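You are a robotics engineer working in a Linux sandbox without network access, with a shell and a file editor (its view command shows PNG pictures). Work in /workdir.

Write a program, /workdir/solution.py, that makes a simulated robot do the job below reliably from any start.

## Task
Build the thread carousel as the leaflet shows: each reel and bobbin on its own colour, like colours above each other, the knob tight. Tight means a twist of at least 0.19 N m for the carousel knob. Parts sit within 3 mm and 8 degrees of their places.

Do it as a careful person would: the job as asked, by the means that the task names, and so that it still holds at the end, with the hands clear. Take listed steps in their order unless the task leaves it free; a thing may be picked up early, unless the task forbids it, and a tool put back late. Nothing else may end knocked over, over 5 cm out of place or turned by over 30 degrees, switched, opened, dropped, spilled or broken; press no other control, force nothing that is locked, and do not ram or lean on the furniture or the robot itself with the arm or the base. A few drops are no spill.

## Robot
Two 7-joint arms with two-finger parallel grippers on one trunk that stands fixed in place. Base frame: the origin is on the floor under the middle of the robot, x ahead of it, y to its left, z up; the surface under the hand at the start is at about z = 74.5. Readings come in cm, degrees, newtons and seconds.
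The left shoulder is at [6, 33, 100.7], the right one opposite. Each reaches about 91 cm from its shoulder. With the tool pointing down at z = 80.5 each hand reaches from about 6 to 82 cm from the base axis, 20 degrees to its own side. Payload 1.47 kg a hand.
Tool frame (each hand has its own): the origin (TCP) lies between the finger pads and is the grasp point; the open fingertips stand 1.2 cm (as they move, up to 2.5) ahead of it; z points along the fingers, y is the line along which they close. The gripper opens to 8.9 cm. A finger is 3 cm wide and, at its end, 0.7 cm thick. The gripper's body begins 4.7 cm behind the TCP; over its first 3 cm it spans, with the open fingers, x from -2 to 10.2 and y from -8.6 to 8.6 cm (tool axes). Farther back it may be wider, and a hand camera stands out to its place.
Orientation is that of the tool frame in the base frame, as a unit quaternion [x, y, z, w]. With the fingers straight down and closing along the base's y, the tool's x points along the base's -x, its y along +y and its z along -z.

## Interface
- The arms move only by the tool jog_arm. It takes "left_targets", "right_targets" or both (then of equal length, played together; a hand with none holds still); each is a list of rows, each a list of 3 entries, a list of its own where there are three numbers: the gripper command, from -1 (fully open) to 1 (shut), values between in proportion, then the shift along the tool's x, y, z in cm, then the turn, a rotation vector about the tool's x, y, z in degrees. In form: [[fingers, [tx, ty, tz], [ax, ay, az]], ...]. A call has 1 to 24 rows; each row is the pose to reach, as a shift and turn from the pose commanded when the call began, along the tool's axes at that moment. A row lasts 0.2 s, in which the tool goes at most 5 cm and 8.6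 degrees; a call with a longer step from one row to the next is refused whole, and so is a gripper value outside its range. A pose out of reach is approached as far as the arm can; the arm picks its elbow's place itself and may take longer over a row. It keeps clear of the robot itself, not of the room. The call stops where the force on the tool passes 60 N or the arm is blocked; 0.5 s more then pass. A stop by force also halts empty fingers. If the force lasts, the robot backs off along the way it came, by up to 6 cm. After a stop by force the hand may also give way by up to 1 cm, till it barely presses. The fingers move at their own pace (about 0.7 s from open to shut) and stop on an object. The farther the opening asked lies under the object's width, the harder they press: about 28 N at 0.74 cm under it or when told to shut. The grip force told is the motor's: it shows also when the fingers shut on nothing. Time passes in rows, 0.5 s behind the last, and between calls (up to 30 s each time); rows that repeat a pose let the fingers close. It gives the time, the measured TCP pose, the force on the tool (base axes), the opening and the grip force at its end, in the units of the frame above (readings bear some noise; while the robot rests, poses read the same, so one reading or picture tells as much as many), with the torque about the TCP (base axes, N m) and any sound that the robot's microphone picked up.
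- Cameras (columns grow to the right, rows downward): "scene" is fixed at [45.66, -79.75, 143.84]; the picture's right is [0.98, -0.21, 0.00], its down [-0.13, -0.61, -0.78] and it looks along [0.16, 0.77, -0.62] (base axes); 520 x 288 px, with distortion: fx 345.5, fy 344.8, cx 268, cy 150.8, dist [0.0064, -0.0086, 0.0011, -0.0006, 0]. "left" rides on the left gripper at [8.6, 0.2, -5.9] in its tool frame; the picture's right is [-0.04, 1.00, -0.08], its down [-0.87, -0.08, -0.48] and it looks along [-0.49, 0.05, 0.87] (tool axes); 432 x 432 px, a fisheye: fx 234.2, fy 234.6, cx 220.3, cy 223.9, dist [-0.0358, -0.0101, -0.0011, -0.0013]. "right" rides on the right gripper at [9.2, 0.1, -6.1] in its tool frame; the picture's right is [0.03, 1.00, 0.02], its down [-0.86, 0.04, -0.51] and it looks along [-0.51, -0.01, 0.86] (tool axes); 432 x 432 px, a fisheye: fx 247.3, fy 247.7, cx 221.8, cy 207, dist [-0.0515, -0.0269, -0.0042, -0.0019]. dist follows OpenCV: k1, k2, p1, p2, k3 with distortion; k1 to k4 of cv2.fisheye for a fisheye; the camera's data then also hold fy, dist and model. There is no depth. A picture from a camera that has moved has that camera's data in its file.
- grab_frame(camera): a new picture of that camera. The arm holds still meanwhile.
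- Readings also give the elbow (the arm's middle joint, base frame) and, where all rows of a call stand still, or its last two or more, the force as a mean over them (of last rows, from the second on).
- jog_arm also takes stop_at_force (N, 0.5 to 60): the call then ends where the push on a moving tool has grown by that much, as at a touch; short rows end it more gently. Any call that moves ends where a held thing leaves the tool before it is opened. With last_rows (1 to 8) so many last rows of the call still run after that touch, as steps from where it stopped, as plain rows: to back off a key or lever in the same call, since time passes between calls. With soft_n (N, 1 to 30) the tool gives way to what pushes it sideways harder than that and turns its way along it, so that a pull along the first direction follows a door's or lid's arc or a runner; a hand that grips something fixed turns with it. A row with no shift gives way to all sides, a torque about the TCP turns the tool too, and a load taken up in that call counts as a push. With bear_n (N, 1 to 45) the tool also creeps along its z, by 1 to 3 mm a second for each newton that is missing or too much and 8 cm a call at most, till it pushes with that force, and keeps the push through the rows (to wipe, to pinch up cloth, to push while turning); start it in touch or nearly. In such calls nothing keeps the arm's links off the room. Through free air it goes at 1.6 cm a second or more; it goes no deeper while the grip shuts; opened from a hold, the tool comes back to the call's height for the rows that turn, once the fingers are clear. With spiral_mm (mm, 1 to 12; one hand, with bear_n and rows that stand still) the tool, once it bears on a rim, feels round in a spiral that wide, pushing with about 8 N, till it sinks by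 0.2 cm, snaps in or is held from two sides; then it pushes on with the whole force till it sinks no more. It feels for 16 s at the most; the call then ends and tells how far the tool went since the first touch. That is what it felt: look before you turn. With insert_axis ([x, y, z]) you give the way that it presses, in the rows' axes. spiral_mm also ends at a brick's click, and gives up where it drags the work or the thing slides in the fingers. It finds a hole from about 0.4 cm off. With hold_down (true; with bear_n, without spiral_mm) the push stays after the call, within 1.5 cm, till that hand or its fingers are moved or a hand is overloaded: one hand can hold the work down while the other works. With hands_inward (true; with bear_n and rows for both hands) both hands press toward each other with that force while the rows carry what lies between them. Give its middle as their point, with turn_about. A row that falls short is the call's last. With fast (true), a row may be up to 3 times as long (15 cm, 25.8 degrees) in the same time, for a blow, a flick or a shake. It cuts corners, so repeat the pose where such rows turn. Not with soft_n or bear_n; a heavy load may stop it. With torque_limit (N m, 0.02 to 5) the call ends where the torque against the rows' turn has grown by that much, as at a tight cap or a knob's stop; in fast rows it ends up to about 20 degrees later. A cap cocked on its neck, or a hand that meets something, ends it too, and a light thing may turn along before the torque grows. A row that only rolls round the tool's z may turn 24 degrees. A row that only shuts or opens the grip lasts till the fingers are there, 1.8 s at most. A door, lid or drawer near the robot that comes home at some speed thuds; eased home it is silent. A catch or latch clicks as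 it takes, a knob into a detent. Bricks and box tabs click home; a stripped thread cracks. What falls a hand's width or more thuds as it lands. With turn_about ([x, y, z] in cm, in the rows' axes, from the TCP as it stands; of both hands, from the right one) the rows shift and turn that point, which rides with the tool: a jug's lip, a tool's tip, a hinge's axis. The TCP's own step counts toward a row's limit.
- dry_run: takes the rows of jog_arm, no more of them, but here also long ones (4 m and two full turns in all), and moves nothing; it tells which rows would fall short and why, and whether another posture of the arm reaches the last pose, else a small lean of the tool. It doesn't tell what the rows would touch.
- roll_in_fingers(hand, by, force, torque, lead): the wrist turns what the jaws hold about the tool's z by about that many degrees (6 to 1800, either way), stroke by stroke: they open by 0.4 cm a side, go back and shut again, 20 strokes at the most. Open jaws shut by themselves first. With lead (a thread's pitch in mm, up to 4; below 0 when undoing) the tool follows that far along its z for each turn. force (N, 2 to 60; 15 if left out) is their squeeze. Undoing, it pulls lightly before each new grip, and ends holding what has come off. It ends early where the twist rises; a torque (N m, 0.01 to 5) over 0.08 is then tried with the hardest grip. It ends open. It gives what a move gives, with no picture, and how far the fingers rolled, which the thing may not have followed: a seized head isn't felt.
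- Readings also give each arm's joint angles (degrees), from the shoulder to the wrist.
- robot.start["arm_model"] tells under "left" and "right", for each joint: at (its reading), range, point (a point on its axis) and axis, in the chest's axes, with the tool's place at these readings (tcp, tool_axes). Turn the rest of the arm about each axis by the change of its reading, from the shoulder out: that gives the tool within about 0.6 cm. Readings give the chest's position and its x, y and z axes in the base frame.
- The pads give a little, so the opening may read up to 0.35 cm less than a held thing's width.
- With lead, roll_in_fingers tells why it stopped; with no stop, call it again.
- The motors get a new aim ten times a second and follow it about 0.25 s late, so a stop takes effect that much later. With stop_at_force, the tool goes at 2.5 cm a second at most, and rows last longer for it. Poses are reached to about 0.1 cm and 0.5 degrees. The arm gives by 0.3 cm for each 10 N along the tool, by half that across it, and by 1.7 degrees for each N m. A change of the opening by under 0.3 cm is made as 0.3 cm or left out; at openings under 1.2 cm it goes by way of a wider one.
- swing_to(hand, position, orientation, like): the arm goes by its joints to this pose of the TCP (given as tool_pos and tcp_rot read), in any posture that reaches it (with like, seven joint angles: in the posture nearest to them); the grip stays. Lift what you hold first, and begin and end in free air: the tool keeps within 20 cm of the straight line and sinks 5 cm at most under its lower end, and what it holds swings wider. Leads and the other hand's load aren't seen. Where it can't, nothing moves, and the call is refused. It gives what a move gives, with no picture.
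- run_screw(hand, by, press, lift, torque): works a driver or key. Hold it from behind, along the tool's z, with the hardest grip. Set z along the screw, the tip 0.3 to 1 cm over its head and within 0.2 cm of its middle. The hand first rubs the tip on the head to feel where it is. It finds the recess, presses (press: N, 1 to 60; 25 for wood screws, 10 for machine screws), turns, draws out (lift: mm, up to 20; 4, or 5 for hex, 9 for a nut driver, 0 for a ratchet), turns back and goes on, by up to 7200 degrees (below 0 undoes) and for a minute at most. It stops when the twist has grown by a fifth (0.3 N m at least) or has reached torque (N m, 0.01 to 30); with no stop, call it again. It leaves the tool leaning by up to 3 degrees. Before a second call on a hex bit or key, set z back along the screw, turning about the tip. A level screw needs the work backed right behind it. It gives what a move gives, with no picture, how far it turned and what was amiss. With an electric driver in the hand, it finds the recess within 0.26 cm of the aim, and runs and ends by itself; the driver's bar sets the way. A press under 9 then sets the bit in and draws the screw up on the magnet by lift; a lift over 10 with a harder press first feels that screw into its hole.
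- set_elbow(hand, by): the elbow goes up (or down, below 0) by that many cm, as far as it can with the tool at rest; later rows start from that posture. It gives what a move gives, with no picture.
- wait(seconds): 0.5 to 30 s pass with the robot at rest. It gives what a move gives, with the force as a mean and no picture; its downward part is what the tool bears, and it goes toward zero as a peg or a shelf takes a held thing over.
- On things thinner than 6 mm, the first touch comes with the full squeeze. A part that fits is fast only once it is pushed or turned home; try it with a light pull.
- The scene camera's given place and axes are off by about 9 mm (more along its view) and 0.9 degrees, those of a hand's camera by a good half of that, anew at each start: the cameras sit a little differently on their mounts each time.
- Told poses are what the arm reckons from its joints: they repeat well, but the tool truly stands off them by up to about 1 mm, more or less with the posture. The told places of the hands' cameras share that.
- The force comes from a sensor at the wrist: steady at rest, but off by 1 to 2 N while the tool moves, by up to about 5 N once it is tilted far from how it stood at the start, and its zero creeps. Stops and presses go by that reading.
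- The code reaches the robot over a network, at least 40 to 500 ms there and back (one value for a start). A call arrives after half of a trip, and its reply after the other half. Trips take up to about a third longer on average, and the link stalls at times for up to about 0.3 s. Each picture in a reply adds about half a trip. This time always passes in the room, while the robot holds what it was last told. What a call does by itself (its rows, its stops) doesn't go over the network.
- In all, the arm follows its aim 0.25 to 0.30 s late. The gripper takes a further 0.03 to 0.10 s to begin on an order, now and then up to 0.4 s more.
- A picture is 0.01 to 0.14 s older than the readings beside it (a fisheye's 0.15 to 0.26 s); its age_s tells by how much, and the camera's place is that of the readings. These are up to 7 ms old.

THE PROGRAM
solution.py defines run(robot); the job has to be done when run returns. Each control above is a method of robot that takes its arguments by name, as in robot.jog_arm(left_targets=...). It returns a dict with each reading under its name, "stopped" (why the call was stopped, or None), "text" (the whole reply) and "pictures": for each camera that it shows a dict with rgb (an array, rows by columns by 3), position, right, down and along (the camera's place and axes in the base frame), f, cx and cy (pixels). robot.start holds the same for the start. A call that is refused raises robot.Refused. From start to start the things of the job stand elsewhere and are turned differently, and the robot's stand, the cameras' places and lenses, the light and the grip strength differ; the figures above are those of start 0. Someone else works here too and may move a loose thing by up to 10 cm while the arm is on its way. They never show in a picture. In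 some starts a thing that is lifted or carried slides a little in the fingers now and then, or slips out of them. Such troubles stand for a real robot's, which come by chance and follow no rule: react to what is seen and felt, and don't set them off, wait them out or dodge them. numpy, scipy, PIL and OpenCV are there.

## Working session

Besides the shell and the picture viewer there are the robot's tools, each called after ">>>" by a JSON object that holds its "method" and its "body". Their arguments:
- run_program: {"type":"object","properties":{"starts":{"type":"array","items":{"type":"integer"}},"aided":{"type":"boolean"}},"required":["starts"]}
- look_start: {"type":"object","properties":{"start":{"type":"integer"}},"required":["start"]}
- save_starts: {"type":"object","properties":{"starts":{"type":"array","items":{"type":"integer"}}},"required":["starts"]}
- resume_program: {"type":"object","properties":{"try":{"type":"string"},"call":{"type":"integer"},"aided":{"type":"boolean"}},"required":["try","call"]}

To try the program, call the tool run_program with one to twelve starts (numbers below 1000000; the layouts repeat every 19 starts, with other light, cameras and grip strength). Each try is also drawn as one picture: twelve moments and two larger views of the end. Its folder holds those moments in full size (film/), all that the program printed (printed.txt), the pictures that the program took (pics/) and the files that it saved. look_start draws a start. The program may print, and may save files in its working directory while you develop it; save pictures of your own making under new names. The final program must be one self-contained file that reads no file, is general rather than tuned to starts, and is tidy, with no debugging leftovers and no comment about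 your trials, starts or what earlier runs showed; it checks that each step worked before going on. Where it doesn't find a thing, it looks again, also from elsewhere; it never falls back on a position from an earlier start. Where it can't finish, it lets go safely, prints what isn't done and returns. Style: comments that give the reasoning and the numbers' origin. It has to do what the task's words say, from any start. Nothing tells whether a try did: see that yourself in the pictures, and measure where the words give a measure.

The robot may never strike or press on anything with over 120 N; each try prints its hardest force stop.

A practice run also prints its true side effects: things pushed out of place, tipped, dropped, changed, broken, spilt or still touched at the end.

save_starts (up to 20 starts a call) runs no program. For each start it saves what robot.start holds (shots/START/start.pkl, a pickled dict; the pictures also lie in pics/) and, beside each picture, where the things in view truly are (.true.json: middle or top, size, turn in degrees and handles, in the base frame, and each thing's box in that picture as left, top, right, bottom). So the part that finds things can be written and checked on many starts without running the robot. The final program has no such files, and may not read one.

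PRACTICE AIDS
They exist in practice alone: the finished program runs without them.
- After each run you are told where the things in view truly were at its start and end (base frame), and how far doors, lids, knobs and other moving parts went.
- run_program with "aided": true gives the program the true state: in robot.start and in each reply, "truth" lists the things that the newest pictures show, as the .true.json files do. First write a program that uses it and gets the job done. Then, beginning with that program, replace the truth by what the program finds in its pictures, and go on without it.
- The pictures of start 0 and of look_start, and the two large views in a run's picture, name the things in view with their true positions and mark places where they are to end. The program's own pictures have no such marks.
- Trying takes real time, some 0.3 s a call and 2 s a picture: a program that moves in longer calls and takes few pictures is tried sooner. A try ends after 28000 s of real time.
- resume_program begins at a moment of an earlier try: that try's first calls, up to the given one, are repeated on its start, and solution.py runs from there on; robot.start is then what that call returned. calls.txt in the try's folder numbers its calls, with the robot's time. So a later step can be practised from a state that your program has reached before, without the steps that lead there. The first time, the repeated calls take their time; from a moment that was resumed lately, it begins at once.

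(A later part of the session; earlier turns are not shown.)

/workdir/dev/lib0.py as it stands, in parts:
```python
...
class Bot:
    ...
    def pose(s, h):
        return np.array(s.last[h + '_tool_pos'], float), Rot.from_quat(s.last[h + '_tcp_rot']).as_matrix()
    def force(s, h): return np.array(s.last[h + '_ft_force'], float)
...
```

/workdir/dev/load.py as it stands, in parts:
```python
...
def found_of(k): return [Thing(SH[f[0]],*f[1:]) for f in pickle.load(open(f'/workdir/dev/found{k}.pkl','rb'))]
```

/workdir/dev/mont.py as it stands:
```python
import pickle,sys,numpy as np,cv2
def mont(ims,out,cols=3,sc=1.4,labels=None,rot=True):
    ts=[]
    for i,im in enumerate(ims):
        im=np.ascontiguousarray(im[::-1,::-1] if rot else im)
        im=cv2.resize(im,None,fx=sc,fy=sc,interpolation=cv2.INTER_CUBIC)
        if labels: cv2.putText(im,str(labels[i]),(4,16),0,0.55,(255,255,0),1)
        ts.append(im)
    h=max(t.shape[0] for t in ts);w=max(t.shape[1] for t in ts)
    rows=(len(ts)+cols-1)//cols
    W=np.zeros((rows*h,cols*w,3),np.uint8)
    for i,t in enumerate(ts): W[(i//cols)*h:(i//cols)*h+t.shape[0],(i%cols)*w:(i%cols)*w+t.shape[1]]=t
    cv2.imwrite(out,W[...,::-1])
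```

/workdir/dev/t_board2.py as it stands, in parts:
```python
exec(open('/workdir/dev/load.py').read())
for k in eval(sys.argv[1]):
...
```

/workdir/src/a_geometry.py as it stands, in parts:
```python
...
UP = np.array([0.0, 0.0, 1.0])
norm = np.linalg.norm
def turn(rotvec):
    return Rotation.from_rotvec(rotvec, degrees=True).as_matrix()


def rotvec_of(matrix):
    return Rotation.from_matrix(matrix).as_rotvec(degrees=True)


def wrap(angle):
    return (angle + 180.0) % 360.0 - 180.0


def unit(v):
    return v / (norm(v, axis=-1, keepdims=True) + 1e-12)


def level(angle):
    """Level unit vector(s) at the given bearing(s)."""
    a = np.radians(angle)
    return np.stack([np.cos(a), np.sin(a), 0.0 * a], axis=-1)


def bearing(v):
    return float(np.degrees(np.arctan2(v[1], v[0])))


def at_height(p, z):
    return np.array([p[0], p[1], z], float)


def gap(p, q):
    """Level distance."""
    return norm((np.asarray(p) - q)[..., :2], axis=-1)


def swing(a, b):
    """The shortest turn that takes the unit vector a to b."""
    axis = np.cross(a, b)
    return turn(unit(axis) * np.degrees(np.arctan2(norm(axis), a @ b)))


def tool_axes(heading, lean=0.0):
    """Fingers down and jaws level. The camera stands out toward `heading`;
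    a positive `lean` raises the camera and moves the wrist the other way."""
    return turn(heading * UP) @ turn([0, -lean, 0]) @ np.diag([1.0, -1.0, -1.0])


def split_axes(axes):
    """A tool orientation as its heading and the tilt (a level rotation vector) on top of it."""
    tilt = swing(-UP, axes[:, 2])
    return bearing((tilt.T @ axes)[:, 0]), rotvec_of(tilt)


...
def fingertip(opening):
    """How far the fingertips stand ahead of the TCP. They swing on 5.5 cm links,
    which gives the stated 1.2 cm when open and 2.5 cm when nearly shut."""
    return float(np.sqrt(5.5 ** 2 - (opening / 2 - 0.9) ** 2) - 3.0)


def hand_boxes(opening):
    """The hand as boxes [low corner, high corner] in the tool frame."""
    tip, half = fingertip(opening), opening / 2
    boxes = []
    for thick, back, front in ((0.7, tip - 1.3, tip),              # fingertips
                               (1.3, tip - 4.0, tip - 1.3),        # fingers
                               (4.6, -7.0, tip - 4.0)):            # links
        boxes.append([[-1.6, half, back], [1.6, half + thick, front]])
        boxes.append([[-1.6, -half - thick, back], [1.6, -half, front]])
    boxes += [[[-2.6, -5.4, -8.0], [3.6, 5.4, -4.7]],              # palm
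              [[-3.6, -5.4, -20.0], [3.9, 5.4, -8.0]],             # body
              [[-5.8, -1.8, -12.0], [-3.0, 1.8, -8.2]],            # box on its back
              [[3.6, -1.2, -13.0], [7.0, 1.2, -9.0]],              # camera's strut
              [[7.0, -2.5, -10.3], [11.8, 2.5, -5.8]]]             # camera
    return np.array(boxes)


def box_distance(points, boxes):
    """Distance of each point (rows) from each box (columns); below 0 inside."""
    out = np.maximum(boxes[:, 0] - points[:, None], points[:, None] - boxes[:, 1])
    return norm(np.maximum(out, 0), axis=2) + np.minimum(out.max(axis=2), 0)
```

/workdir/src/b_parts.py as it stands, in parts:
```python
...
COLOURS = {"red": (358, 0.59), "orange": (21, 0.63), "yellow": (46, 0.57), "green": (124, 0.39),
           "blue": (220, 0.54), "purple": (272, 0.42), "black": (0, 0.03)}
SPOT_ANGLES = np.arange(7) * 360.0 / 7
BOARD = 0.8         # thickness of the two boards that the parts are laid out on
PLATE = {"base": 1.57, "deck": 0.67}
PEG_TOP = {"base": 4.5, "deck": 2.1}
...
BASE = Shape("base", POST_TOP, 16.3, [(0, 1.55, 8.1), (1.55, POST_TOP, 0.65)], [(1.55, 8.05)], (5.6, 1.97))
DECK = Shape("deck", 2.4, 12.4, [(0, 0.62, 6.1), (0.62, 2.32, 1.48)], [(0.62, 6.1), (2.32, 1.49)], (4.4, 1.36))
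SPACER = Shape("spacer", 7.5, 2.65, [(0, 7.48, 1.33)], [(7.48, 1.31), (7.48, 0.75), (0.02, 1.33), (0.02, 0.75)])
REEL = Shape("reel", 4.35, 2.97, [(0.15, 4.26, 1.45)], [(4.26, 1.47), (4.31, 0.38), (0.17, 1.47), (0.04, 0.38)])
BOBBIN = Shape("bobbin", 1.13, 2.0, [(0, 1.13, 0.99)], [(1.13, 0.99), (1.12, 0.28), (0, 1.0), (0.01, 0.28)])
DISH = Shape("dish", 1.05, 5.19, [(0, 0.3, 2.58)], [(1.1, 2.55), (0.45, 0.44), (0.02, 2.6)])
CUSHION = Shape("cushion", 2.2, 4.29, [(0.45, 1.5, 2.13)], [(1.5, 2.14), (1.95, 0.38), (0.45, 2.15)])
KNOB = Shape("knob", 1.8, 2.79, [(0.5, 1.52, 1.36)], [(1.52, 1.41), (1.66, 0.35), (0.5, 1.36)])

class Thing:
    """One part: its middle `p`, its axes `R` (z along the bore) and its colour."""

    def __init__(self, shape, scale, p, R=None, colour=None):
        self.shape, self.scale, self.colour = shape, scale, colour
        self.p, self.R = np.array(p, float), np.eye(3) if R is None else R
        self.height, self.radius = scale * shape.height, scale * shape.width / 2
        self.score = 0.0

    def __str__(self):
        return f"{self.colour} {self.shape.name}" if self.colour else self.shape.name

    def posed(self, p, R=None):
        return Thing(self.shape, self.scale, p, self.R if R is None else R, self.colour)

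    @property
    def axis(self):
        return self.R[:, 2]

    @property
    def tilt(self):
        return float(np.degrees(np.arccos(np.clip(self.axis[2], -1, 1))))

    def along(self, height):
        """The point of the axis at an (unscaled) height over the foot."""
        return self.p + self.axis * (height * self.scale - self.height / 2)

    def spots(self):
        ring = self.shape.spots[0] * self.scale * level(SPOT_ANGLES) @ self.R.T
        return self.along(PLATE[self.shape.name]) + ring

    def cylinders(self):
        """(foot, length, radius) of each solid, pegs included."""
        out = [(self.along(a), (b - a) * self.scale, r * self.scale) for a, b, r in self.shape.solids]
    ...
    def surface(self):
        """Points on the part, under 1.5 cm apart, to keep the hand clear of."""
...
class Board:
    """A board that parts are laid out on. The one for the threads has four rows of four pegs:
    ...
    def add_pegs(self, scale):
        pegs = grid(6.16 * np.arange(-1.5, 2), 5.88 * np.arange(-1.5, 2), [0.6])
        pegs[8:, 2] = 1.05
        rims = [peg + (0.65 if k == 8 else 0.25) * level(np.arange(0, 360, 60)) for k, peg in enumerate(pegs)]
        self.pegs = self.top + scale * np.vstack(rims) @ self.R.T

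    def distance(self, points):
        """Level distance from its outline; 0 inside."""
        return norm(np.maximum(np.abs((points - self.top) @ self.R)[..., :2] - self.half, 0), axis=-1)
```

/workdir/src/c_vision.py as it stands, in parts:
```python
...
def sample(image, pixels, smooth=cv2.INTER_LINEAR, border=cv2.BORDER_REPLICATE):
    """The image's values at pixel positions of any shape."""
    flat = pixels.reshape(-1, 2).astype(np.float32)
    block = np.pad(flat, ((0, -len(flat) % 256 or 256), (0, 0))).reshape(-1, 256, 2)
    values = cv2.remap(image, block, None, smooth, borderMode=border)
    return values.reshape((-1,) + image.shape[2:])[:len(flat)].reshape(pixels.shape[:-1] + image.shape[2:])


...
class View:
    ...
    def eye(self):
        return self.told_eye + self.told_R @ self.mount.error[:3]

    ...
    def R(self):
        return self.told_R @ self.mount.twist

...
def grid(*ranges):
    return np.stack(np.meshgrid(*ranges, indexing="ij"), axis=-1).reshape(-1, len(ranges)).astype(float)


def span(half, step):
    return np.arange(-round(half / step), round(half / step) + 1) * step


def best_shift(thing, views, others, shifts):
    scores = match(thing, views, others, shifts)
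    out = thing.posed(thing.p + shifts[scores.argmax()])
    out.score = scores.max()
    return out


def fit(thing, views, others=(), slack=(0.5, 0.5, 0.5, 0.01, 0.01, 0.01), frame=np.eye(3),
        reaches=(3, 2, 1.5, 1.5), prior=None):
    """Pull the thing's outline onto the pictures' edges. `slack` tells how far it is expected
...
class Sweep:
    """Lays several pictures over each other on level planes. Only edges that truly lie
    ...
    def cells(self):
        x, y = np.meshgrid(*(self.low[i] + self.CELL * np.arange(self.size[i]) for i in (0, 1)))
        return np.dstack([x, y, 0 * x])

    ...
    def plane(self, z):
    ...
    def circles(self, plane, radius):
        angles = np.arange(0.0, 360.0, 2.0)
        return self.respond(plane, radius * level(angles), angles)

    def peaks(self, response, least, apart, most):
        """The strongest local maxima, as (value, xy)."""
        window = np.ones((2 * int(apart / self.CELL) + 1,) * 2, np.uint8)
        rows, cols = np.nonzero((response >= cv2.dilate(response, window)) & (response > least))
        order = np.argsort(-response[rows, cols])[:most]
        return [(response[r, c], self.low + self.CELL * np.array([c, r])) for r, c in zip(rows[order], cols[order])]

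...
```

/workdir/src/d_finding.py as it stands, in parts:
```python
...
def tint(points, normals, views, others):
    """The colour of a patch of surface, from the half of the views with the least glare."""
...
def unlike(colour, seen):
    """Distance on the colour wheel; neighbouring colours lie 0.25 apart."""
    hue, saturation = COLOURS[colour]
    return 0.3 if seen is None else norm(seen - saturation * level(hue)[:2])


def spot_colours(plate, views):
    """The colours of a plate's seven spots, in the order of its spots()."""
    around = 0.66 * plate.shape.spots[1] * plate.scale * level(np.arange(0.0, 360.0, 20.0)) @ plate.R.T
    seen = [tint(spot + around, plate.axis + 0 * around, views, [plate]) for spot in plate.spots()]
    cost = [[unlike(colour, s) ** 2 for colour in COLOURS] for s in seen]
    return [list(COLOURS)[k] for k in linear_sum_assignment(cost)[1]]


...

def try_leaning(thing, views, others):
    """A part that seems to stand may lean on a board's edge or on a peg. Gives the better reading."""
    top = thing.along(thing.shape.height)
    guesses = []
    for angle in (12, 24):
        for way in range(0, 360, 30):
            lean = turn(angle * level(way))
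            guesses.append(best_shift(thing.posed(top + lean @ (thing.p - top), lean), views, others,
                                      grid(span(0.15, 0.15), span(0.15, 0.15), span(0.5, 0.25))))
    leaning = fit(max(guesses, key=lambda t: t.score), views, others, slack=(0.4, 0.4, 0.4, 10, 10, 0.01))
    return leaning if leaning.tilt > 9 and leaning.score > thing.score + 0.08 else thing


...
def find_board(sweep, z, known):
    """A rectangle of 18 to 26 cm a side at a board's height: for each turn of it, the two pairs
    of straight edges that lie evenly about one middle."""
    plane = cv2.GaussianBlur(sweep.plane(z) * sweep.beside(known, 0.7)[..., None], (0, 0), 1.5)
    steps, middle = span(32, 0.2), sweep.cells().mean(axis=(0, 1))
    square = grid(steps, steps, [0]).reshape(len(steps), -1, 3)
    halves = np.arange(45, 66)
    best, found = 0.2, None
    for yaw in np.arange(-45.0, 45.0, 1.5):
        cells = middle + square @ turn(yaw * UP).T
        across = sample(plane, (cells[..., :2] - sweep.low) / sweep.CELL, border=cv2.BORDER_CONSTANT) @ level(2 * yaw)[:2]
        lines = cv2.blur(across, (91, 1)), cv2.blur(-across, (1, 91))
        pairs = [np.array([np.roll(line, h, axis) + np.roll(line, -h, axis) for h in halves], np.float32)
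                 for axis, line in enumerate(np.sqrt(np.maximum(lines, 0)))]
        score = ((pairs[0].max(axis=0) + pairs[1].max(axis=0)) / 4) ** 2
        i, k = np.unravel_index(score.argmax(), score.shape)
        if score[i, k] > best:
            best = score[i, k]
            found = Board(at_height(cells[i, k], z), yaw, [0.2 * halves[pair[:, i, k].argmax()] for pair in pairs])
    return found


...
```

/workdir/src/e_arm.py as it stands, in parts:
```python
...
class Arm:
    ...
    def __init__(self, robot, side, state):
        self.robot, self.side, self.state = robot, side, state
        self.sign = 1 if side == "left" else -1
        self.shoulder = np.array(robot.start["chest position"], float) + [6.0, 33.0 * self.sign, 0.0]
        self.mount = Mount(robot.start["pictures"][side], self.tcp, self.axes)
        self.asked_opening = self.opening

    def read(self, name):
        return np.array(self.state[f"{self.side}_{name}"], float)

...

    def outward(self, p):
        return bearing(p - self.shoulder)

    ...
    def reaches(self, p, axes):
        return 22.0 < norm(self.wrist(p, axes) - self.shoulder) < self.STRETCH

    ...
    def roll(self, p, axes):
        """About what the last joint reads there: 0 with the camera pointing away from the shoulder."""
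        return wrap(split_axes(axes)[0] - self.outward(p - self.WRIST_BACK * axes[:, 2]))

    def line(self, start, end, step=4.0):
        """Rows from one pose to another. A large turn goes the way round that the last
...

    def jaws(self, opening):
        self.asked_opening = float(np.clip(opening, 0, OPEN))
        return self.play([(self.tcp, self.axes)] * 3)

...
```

View /workdir/view/m.png

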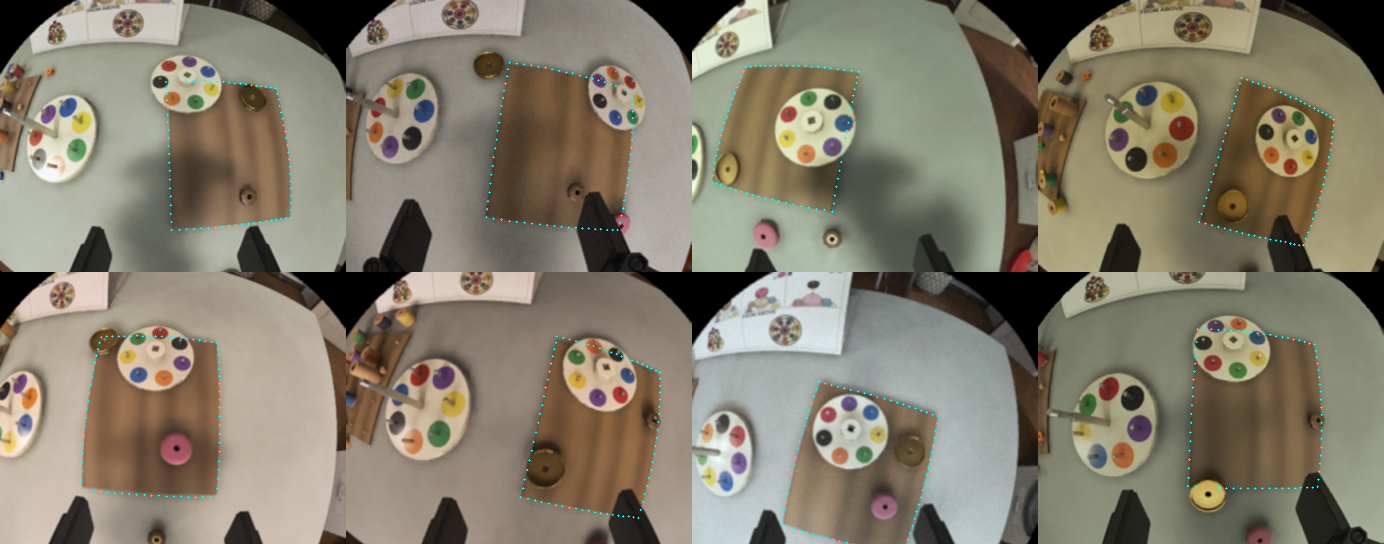

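```bash
cd /workdir && python3 - <<'EOF'
s=open('/workdir/src/d_finding.py').read()
s=s.replace("18 to 26 cm","17 to 28 cm").replace("np.arange(45, 66)","np.arange(43, 71)").replace("(91, 1)","(85, 1)").replace("(1, 91)","(1, 85)")
a=s.index('def spot_colours'); b=s.index('def try_leaning')
s=s[:a]+'''def spot_tints(plate, views, others=()):
    """Taken near each spot's rim, which shows even when a reel or bobbin sits on it."""
    around = 0.84 * plate.shape.spots[1] * plate.scale * level(np.arange(0.0, 360.0, 12.0)) @ plate.R.T
    return [tint(spot + around, plate.axis + 0 * around, views, [plate, *others]) for spot in plate.spots()]


def spot_colours(plate, views):
    """The colours of a plate's seven spots, in the order of its spots()."""
    cost = [[unlike(colour, seen) ** 2 for colour in COLOURS] for seen in spot_tints(plate, views)]
    return [list(COLOURS)[k] for k in linear_sum_assignment(cost)[1]]


def count_from(colours, plate, views, others=()):
    """The same plate, its axes turned by whole spots so that its spots() have these colours."""
    seen = spot_tints(plate, views, others)
    first = np.argmin([sum(unlike(colour, seen[(i + k) % 7]) for i, colour in enumerate(colours)) for k in range(7)])
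    out = plate.posed(plate.p, plate.R @ turn(SPOT_ANGLES[first] * UP))
    out.score = plate.score
    return out


def track(thing, views, others, leeway=0.6):
    """A thing that should be within `leeway` of where it was, as these pictures show it."""
    shifts = grid(span(leeway, 0.1), span(leeway, 0.1), [0])
    tilt = 0.01 if thing.tilt < 3 else 4
    spin = 3 if thing.shape.spots or thing.tilt > 3 else 0.01
    return fit(best_shift(thing, views, others, shifts), views, others, slack=(0.3, 0.3, 0.1, tilt, tilt, spin))


def refind_plate(plate, views, others):
    """A plate of known height and size that has been moved: first its rim, then its spots."""
    sweep = Sweep(views, plate.p - 24, plate.p + 24)
    height, radius = plate.shape.rings[0]
    response = sweep.circles(cv2.GaussianBlur(sweep.plane(plate.along(height)[2]), (0, 0), 1.0), radius * plate.scale)
    shifts = grid(span(0.2, 0.1), span(0.2, 0.1), [0])
    guesses = [best_shift(plate.posed(at_height(xy, plate.p[2]), turn(yaw * UP)), views, others, shifts)
               for _, xy in sweep.peaks(response, 0.0, 1.0, 4) for yaw in np.arange(0, 360 / 7, 1.5)]
    return track(max(guesses + [plate.posed(plate.p)], key=lambda t: t.score), views, others, 0.2)


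'''+s[b:]
open('/workdir/src/d_finding.py','w').write(s)

s=open('/workdir/src/b_parts.py').read()
s=s.replace('''

class Thing:''','''
# The leaflet's order; a part's name is its shape and its colour.
STEPS = [[(SPACER, None)], [(REEL, c) for c in COLOURS], [(DECK, None)], [(BOBBIN, c) for c in COLOURS],
         [(DISH, None)], [(CUSHION, None)], [(KNOB, None)]]
NAMES = [name for step in STEPS for name in step]
# Over the base's foot: where a part's foot ends up, and the top of the pin that it goes on.
SEAT = {SPACER: 1.55, REEL: 1.55, DECK: 9.05, BOBBIN: 9.7, DISH: 11.45, CUSHION: 11.7, KNOB: 13.9}
PIN = {REEL: PEG_TOP["base"], BOBBIN: SEAT[DECK] + PEG_TOP["deck"]}
# How far the fingertips go down a part's side: as deep as its neighbours on the carousel allow.
DEPTH = {SPACER: 1.7, REEL: 1.45, DECK: 1.35, BOBBIN: 0.8, DISH: 0.78, CUSHION: 1.25, KNOB: 1.2}


def title(name):
    return f"{name[1]} {name[0].name}" if name[1] else name[0].name


class Thing:''')
a=s.index('    def __str__'); b=s.index('    def posed')
s=s[:a]+s[b:]
s=s.replace('''    @property
    def axis(self):''','''    @property
    def name(self):
        return self.shape, self.colour

    @property
    def width(self):
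        """Between the jaws; the deck is taken by its hub."""
        return 3.09 * self.scale if self.shape is DECK else 2 * self.radius

    @property
    def axis(self):''')
open('/workdir/src/b_parts.py','w').write(s)

s=open('/workdir/src/a_geometry.py').read()
s=s.replace("(0.7, tip - 1.3, tip),  ","(0.8, tip - 1.7, tip),  ").replace("(1.3, tip - 4.0, tip - 1.3)","(1.3, tip - 4.0, tip - 1.7)")
s+='''def box_corners(boxes):
    picks = np.array([[i, j, k] for i in (0, 1) for j in (0, 1) for k in (0, 1)])
    return np.stack([boxes[:, picks[:, axis], axis] for axis in range(3)], axis=-1)


'''
open('/workdir/src/a_geometry.py','w').write(s)

s=open('/workdir/src/e_arm.py').read()
s=s.replace('''        self.asked_opening = self.opening
''','''        self.asked_opening = self.opening
        self.held = None        # the part between the jaws, in the tool frame
        self.parked = False
''')
s=s.replace('''    def outward(self, p):''','''    @property
    def load(self):
        """The held part, in the base frame."""
        return self.held.posed(self.tcp + self.axes @ self.held.p, self.axes @ self.held.R)

    @load.setter
    def load(self, part):
        self.held = part.posed((part.p - self.tcp) @ self.axes, self.axes.T @ part.R)

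    def outward(self, p):''')
s=s.replace('''    def jaws(self, opening):''','''    def feel(self, p, axes=None, force=5.0, slowly=1.2):
        """Move until something is touched; the last bit slowly, since a stop comes 0.25 s late."""
        axes = self.axes if axes is None else axes
        way = p - self.tcp
        near = p - unit(way) * min(slowly, 0.9 * norm(way))
        poses = self.line((self.tcp, self.axes), (near, axes)) + self.line((near, axes), (p, axes), 0.2)
        return self.play(poses + poses[-1:], stop_at_force=force)

    def jaws(self, opening):''')
open('/workdir/src/e_arm.py','w').write(s)
EOF
cat > src/f_scene.py <<'EOF'
# ---------------------------------------------------------------------------
# What is known of the table, and where a hand fits in
# ---------------------------------------------------------------------------

class Scene:
    CELL = 0.5

    def __init__(self):
        self.table, self.scale = 74.5, 1.0      # as told; measured before anything is touched
        self.base = self.deck = None            # the deck only once it sits on the post
        self.colours = None                     # of the spots, in the order of base.spots()
        self.loose, self.fitted, self.boards = {}, [], []
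        self.leaflet = 0.0                      # it stands no nearer than this
        self.cells = grid(np.arange(20, 90, self.CELL), np.arange(-55, 55, self.CELL), [0]).reshape(140, -1, 3)
        self.on_table = np.zeros(self.cells.shape[:2], bool)

    @property
    def plate(self):
        """The carousel's uppermost plate, by which it is located."""
        return self.deck or self.base

    def move_carousel(self, plate):
        if self.deck:
            spin = plate.R @ self.base.R.T
            # The deck has a few degrees of play on the post.
            self.base = self.base.posed(at_height(plate.p, self.base.p[2]),
                                        plate.R if norm(rotvec_of(spin)) > 7 else None)
            self.deck = plate
        else:
            self.base = plate

    def seat(self, name):
        """The part as it is to sit on the carousel."""
        shape, colour = name
        plate = self.base if shape in (SPACER, REEL, DECK) else self.deck
        p = plate.along(SEAT[shape] - SEAT.get(plate.shape, 0) + shape.height / 2)
        if colour:
            p = at_height(plate.spots()[self.colours.index(colour)], p[2])
        return Thing(shape, self.scale, p, plate.R, colour)

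    def carousel(self):
        return [self.base] + [self.deck if name[0] is DECK else self.seat(name) for name in self.fitted]

    def things(self, but=None):
        return [thing for thing in self.carousel() + list(self.loose.values()) if thing.name != but]

    def obstacles(self, but, near):
        points = np.vstack([thing.surface() for thing in self.things(but)] + [board.pegs for board in self.boards])
        return points[gap(points, near) < 32]

    def floor(self, points, margin=0.0):
        """The height of the table, board or plate under each point."""
        z = np.full(np.shape(points)[:-1], self.table)
        for board in self.boards:
            z = np.where(board.distance(points) <= margin, self.table + BOARD, z)
        for plate in (self.loose.get((DECK, None)), self.base, self.deck):
            if plate:
                z = np.where(gap(points, plate.p) <= plate.radius + margin, plate.along(PLATE[plate.shape.name])[2], z)
        return z

    def clearance(self, arm, p, axes, opening, points):
        """The room round the hand. Its body, whose shape is known less well, counts as 0.6 cm larger."""
        boxes = hand_boxes(opening)
        spare = np.r_[np.zeros(4), np.full(len(boxes) - 4, 0.6)]
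        corners = p + box_corners(boxes) @ axes.T
        over_floor = (corners[..., 2] - self.floor(corners, 0.3)).min(axis=1) + np.where(spare, 0, 0.5)
        # The leaflet stands behind the parts, 3 cm at least, and leans back at 60 degrees.
        foot = max(self.leaflet, (p + 2.5 * axes[:, 2])[0] + 3.0)
        before_leaflet = (0.87 * (foot - corners[..., 0]) + 0.5 * (corners[..., 2] - self.table)).min(axis=1)
        room = np.min([box_distance((points - p) @ axes, boxes).min(axis=0, initial=9), over_floor, before_leaflet + 0.6], axis=0)
        wrist = arm.wrist(p, axes)
        round_wrist = min(norm(points - wrist, axis=1).min(initial=99), wrist[2] - self.table) - 7.0
        return min((room - spare).min(), round_wrist)

    def best_pose(self, arm, options, points, least):
        """Of the (cost, TCP, axes, opening) options, the best one that the arm reaches, also from
        above, counting lack of room and the turn to get there as costs."""
        best = None
        heading = split_axes(arm.axes)[0]
        rated = [(cost + 0.001 * abs(arm.roll(p, axes)) + 0.002 * abs(wrap(split_axes(axes)[0] - heading)), p, axes, opening)
                 for cost, p, axes, opening in options
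                 if arm.reaches(p, axes) and arm.reaches(p + 6 * UP, axes) and abs(arm.roll(p, axes)) < 152]
        for cost, p, axes, opening in sorted(rated, key=lambda option: option[0]):
            if best and cost > best[0]:
                break
            room = self.clearance(arm, p, axes, opening, points)
            cost += 25 * max(0.0, 0.7 - room) ** 2
            if room > least and (not best or cost < best[0]):
                best = cost, p, axes, opening
        return best

    def grasp(self, arm, part, failed):
        """How to take a part. Best is along its axis, so that it can go straight onto the carousel.
        A far one needs a leaning hand. A lying one is taken with so much lean that a quarter
        turn of the hand stands it up."""
        standing = part.tilt < 40
        if standing:
            frame, up, tall, depth = swing(UP, part.axis), part.axis, part.height, DEPTH[part.shape]
            headings = np.arange(0.0, 360.0, 7.5)
            leans = {lean: (lean > 0) * 0.5 + (lean > 10) * 3 + lean / 25 for lean in (0, 5, 10, 20, 27, 35, 42, 50)}
        else:
            frame, up, tall, depth = np.eye(3), UP, part.width, part.radius + 0.8
            headings = bearing(part.axis) + np.array([0.0, 180.0])
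            leans = {55: 0, 50: 0.3, -30: 0.6, 45: 0.9, -25: 1.2, -20: 1.5, 0: 6, 15: 6.5, 30: 7}
        if part.shape is DECK:
            tall = part.height - PLATE["deck"]
        top = part.along(part.shape.height) if standing else part.p + part.radius * UP
        options = []
        for lean, cost in leans.items():
            # A leaning finger takes the part near its lower corner, which must clear the floor.
            aside = np.clip(lean / 25, -1, 1)
            deepest = min(depth, tall - 0.28 - (1.5 - abs(aside)) * np.sin(np.radians(abs(lean))))
            for heading in headings:
                axes = frame @ tool_axes(heading, lean)
                tried = 2.0 * sum(abs(wrap(2 * (heading - other))) < 50 for other in failed)
                for extra, deep, shift, play in ((0, 1, 0, 1.8), (0.4, 1, 0, 1.1), (0.9, 1, 0.5, 1.1),
                                                 (0.9, 1, -0.5, 1.1), (2.0, 0.65, 0, 1.1)):
                    if abs(aside + shift) <= 1:
                        p = top - deep * deepest * up - axes @ [-aside - shift, 0, fingertip(part.width)]
                        options.append((cost + extra + tried, p, axes, part.width + play))
        return self.best_pose(arm, options, self.obstacles(part.name, part.p), -0.15)

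    def seating(self, arm, spins=np.arange(-180.0, 180.0, 6.0)):
        """The hand's pose that puts what it holds on its seat; only the deck's turn is prescribed."""
        part = arm.load
        seat = self.seat(part.name)
        upright = swing(part.axis, UP)
        if part.shape is DECK:
            spins = [bearing(seat.R[:, 0]) - bearing((upright @ part.R)[:, 0])]
        options = []
        for spin in spins:
            axes = turn(spin * UP) @ upright @ arm.axes
            # From outside, the camera sees most of the plate.
            options.append((-0.05 * axes[:2, 0] @ (seat.p - self.base.p)[:2], seat.p - axes @ arm.held.p, axes, part.width + 0.7))
        points = self.obstacles(part.name, seat.p) if part.colour else np.zeros((0, 3))
        return self.best_pose(arm, options, points, -0.2)

    def room(self, ignore=()):
        """For each cell, how far it is to the table's edge, a board or a thing."""
        room = cv2.distanceTransform(np.pad(self.on_table, 1).astype(np.uint8), cv2.DIST_L2, 5)[1:-1, 1:-1] * self.CELL
        away = [board.distance(self.cells) for board in self.boards]
        away += [gap(self.cells, thing.p) - max(thing.radius, thing.height / 2 * np.sin(np.radians(thing.tilt)))
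                 for thing in [self.base, *self.loose.values()] if thing.shape not in ignore]
        return np.min([room - 1.5, self.leaflet - self.cells[..., 0]] + away, axis=0)

    def work_spot(self, arms):
        """Where the base should stand: near both shoulders, clear of the rest, with a free straight way there."""
        room = self.room(ignore=(BASE,)).astype(np.float32) - self.base.radius
        ways = self.base.p[:2] + np.linspace(0, 1, 30)[:, None, None, None] * (self.cells - self.base.p)[..., :2]
        along = sample(room, (ways - self.cells[0, 0, :2])[..., ::-1] / self.CELL)
        cost = np.maximum(np.max([gap(self.cells, arm.shoulder) for arm in arms], axis=0), 53.0)
        cost += 0.8 * np.maximum(0, 5 - room) + 0.05 * gap(self.cells, self.base.p)
        cost[(along.min(axis=0) < np.minimum(along[0] - 0.2, 0.8))] = np.inf
        return at_height(self.cells[np.unravel_index(cost.argmin(), cost.shape)], self.base.p[2])

    def setting_down(self, arm, spots=None):
        """The hand's pose that stands what it holds on free table, where it can be taken from
        straight above. If the hand can't turn that far, the part may drop upright from a slant
        well short of tipping, or is laid down again."""
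        part = arm.load
        spins = [0.0] if spots else np.arange(0.0, 360.0, 15.0)
        if not spots:
            room = self.room() - max(part.radius, part.height / 2)
            cost = np.maximum(0, 5 - room) + 0.1 * np.abs(gap(self.cells, arm.shoulder) - 46)
            cost += 0.3 * np.maximum(0, 24 - gap(self.cells, self.base.p))
            cost[(room < 1.2) | (gap(self.cells, arm.shoulder) > 65)] = np.inf
            spots = []
            while np.isfinite(cost.min()) and len(spots) < 12:
                spots.append((cost.min(), self.cells[np.unravel_index(cost.argmin(), cost.shape)]))
                cost[gap(self.cells, spots[-1][1]) < 7] = np.inf
        ends = (1, -1) if part.shape in (SPACER, REEL, BOBBIN) else (1,)
        slants = list(np.arange(0, 0.45 * np.degrees(np.arctan2(2 * part.radius, part.height)), 5.0)) + [90.0]
        options = []
        for end, slant in ((end, slant) for end in ends for slant in slants):
            axes = swing(end * part.axis, UP) @ arm.axes
            axes = turn(-slant * unit(split_axes(axes)[1])) @ axes
            a = np.radians(slant)
            height = part.height / 2 * np.cos(a) + part.radius * np.sin(a)
            lean = norm(split_axes(axes)[1])
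            if lean < 62:
                for spin in spins:
                    spun = turn(spin * UP) @ axes
                    options += [(cost + slant / 8, at_height(spot, self.table + height) - spun @ arm.held.p, spun, part.width + 1.5)
                                for cost, spot in spots]
        return self.best_pose(arm, options, np.vstack([self.obstacles(part.name, spot) for _, spot in spots[:1]] + [self.base.surface()]), 0.2) if spots else None


EOF
python3 - <<'EOF'
s=open('/workdir/src/f_scene.py').read()
s=s.replace("np.vstack([self.obstacles(part.name, spot) for _, spot in spots[:1]] + [self.base.surface()]), 0.2) if spots else None","self.obstacles(part.name), 0.2)")
s=s.replace('''    def obstacles(self, but, near):
        points = np.vstack([thing.surface() for thing in self.things(but)] + [board.pegs for board in self.boards])
        return points[gap(points, near) < 32]
''','''    def obstacles(self, but):
        return np.vstack([thing.surface() for thing in self.things(but)] + [board.pegs for board in self.boards])
''')
s=s.replace("self.obstacles(part.name, part.p)","self.obstacles(part.name)").replace("self.obstacles(part.name, seat.p)","self.obstacles(part.name)")
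open('/workdir/src/f_scene.py','w').write(s)
EOF
cat >> dev/load.py <<'EOF'
class FakeArm(Arm):
    def __init__(s,side):
        s.side=side; s.sign=1 if side=='left' else -1; s.shoulder=np.array([6,33.*s.sign,100.7]); s.held=None; s.state={}; s.put(np.array([45,0,100.]),tool_axes(0))
    def put(s,p,axes): s.state[s.side+'_tool_pos']=p; s.state[s.side+'_tcp_rot']=Rotation.from_matrix(axes).as_quat()
def scene_of(k):
    T=found_of(k); B,bare,tz=pickle.load(open(f'/workdir/dev/boards{k}.pkl','rb')); S=Scene(); S.base=T[0]; S.scale=T[0].scale; S.table=tz; S.colours=list(COLOURS)
    S.boards=[Board(*b) for b in B]; S.boards[0].add_pegs(S.scale); S.leaflet=S.base.p[0]+13
    for t in T[1:]:
        if t.tilt<12: t=t.posed(at_height(t.p,tz+(.8 if t.along(0)[2]-tz>.4 else 0)+t.height/2),swing(t.axis,UP)@t.R)
        S.loose[t.name]=t
    S.on_table=bare|np.any([gap(S.cells,t.p)<t.radius+3+t.height/2 for t in T]+[b.distance(S.cells)<2 for b in S.boards],axis=0)
    return S
EOF
cat > dev/t_plan.py <<'EOF'
exec(open('/workdir/dev/load.py').read())
def lean_of(a): return round(norm(split_axes(a)[1])*np.sign(a[2,0]+1e-6))
for k in eval(sys.argv[1]):
    S=scene_of(k); L,R=FakeArm('left'),FakeArm('right'); t0=time.time()
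    w=S.work_spot([L,R]); line=f'{k} spot {w[:2]}'; S.base=S.base.posed(w); worst=9
    for step in STEPS:
        todo=[n for n in step if n in S.loose]
        while todo:
            A=L if S.loose[todo[0]].p[1]>0 else R
            G={n:S.grasp(A,S.loose[n],[]) for n in todo}; n=min(todo,key=lambda n:(G[n][0] if G[n] else 99)+20*(S.loose[n].tilt>40)); todo.remove(n); g=G[n]
            if not g: line+=f' NOGRASP {title(n)}'; continue
            c=S.clearance(A,*g[1:],S.obstacles(n)); A.put(g[1],g[2]); A.load=S.loose.pop(n)
            if c<.45 or lean_of(g[2]): line+=f' [{title(n)} l{lean_of(g[2])} c{c:.1f}'+(']' if -A.held.axis[2]>.97 else '')
            s=S.seating(A) if -A.held.axis[2]>.97 else None
            if not s:
                d=S.setting_down(A)
                if not d: line+=' NOSET'; continue
                A.put(d[1],d[2]); t=A.load; line+=f' -> {t.p[:2].round()} l{lean_of(d[2])} t{t.tilt:.0f}]'
                S.loose[n]=t.posed(at_height(t.p,S.table+t.height/2),t.R if n[0] is DECK else np.eye(3)); g=S.grasp(A,S.loose[n],[]); A.put(g[1],g[2]); A.load=S.loose.pop(n); s=S.seating(A)
            if not s: line+=f' NOSEAT {title(n)}'
            elif n[1]: worst=min(worst,S.clearance(A,*s[1:],S.obstacles(n)))
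            if n[0] is DECK: S.deck=S.seat(n)
            S.fitted.append(n)
    print(line,f'seat {worst:.2f} {time.time()-t0:.0f}s',flush=True)
EOF
export OMP_NUM_THREADS=1 OPENBLAS_NUM_THREADS=1; python3 dev/t_plan.py "range(0,10)" > /tmp/a.txt 2>&1 & python3 dev/t_plan.py "range(10,19)" > /tmp/b.txt 2>&1; wait; cat /tmp/a.txt /tmp/b.txt
```

```text
0 spot [45.  -2.5] [spacer l5 c4.9] seat 0.19 25s
1 spot [47.5  0. ] [orange bobbin l20 c0.8 -> [52. 41.] l20 t0] seat -0.01 26s
2 spot [44.  -3.5] [red reel l50 c1.0 -> [52. 38.] l-35 t10] seat 0.03 22s
3 spot [46.5 -1. ] [green reel l5 c2.0] [red reel l10 c0.8] [blue bobbin l20 c0.8 -> [52. 40.] l20 t0] seat 0.13 20s
4 spot [47.5  0. ] [yellow reel l5 c0.7] [red reel l20 c2.1 -> [51. 42.] l20 t0] [blue reel l55 c0.8 -> [51. 42.] l-29 t180] [deck l10 c0.9] -> [ 42. -23.] l10 t0] [orange bobbin l20 c0.8 -> [51. 42.] l20 t0] [dish l20 c0.8 -> [ 50. -46.] l20 t0] seat 0.01 22s
5 spot [47.   0.5] seat -0.17 24s
6 spot [45.5 -2. ] [spacer l10 c1.8] [red reel l5 c1.1] [dish l-15 c0.7] seat -0.10 23s
7 spot [43.5 -4. ] [dish l0 c0.4] seat 0.06 24s
8 spot [45.   2.5] [black reel l55 c0.9 -> [42. 32.] l-31 t180] seat 0.06 27s
9 spot [41.  -6.5] [spacer l5 c4.0] [black reel l20 c2.9 -> [52. 35.] l20 t0] [blue reel l-25 c0.7 -> [52. 35.] l55 t10] [orange bobbin l20 c0.8 -> [52. 34.] l20 t0] [knob l5 c1.1] seat 0.08 21s
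10 spot [44.5 -2. ] -> [ 44. -43.] l0 t0] NOSEAT deck seat -0.00 26s
11 spot [47.   0.5] [spacer l10 c1.8] [dish l20 c0.8 -> [ 51. -42.] l20 t0] seat 0.19 24s
12 spot [46.5 -1. ] [purple reel l5 c0.8] [orange reel l10 c1.9] [green reel l20 c2.3 -> [52. 33.] l20 t0] [black reel l27 c2.6 -> [52. 33.] l27 t0] [yellow reel l35 c3.3 -> [52. 33.] l35 t0] -> [ 42. -24.] l0 t0] NOSEAT deck [red bobbin l10 c0.6] seat 0.03 20s
13 spot [45.  -2.5] [black reel l25 c1.1 -> [52. 45.] l27 t0] seat 0.03 31s
14 spot [45.  -2.5] [blue reel l20 c0.8 -> [52. 40.] l20 t0] -> [38. 20.] l0 t0] NOSEAT deck [orange bobbin l20 c0.8 -> [52. 40.] l20 t0] [cushion l5 c1.6] seat -0.01 26s
15 spot [47.   0.5] -> [41. 25.] l0 t0] NOSEAT purple reel seat 0.29 29s
16 spot [47.5  0. ] [blue reel l5 c0.7] [red reel l55 c0.5 -> [55. 45.] l-33 t180] [purple bobbin l10 c0.6] seat -0.15 25s
17 spot [47.  -0.5] [spacer l35 c4.7 -> [52. 34.] l35 t0] [green reel l5 c2.1] [black reel l20 c1.9 -> [52. 33.] l20 t0] [yellow reel l27 c3.4 -> [51. 24.] l27 t0] seat 0.04 20s
18 spot [45.5 -2. ] [spacer l5 c1.1] [yellow reel l10 c0.7] seat -0.10 38s
```

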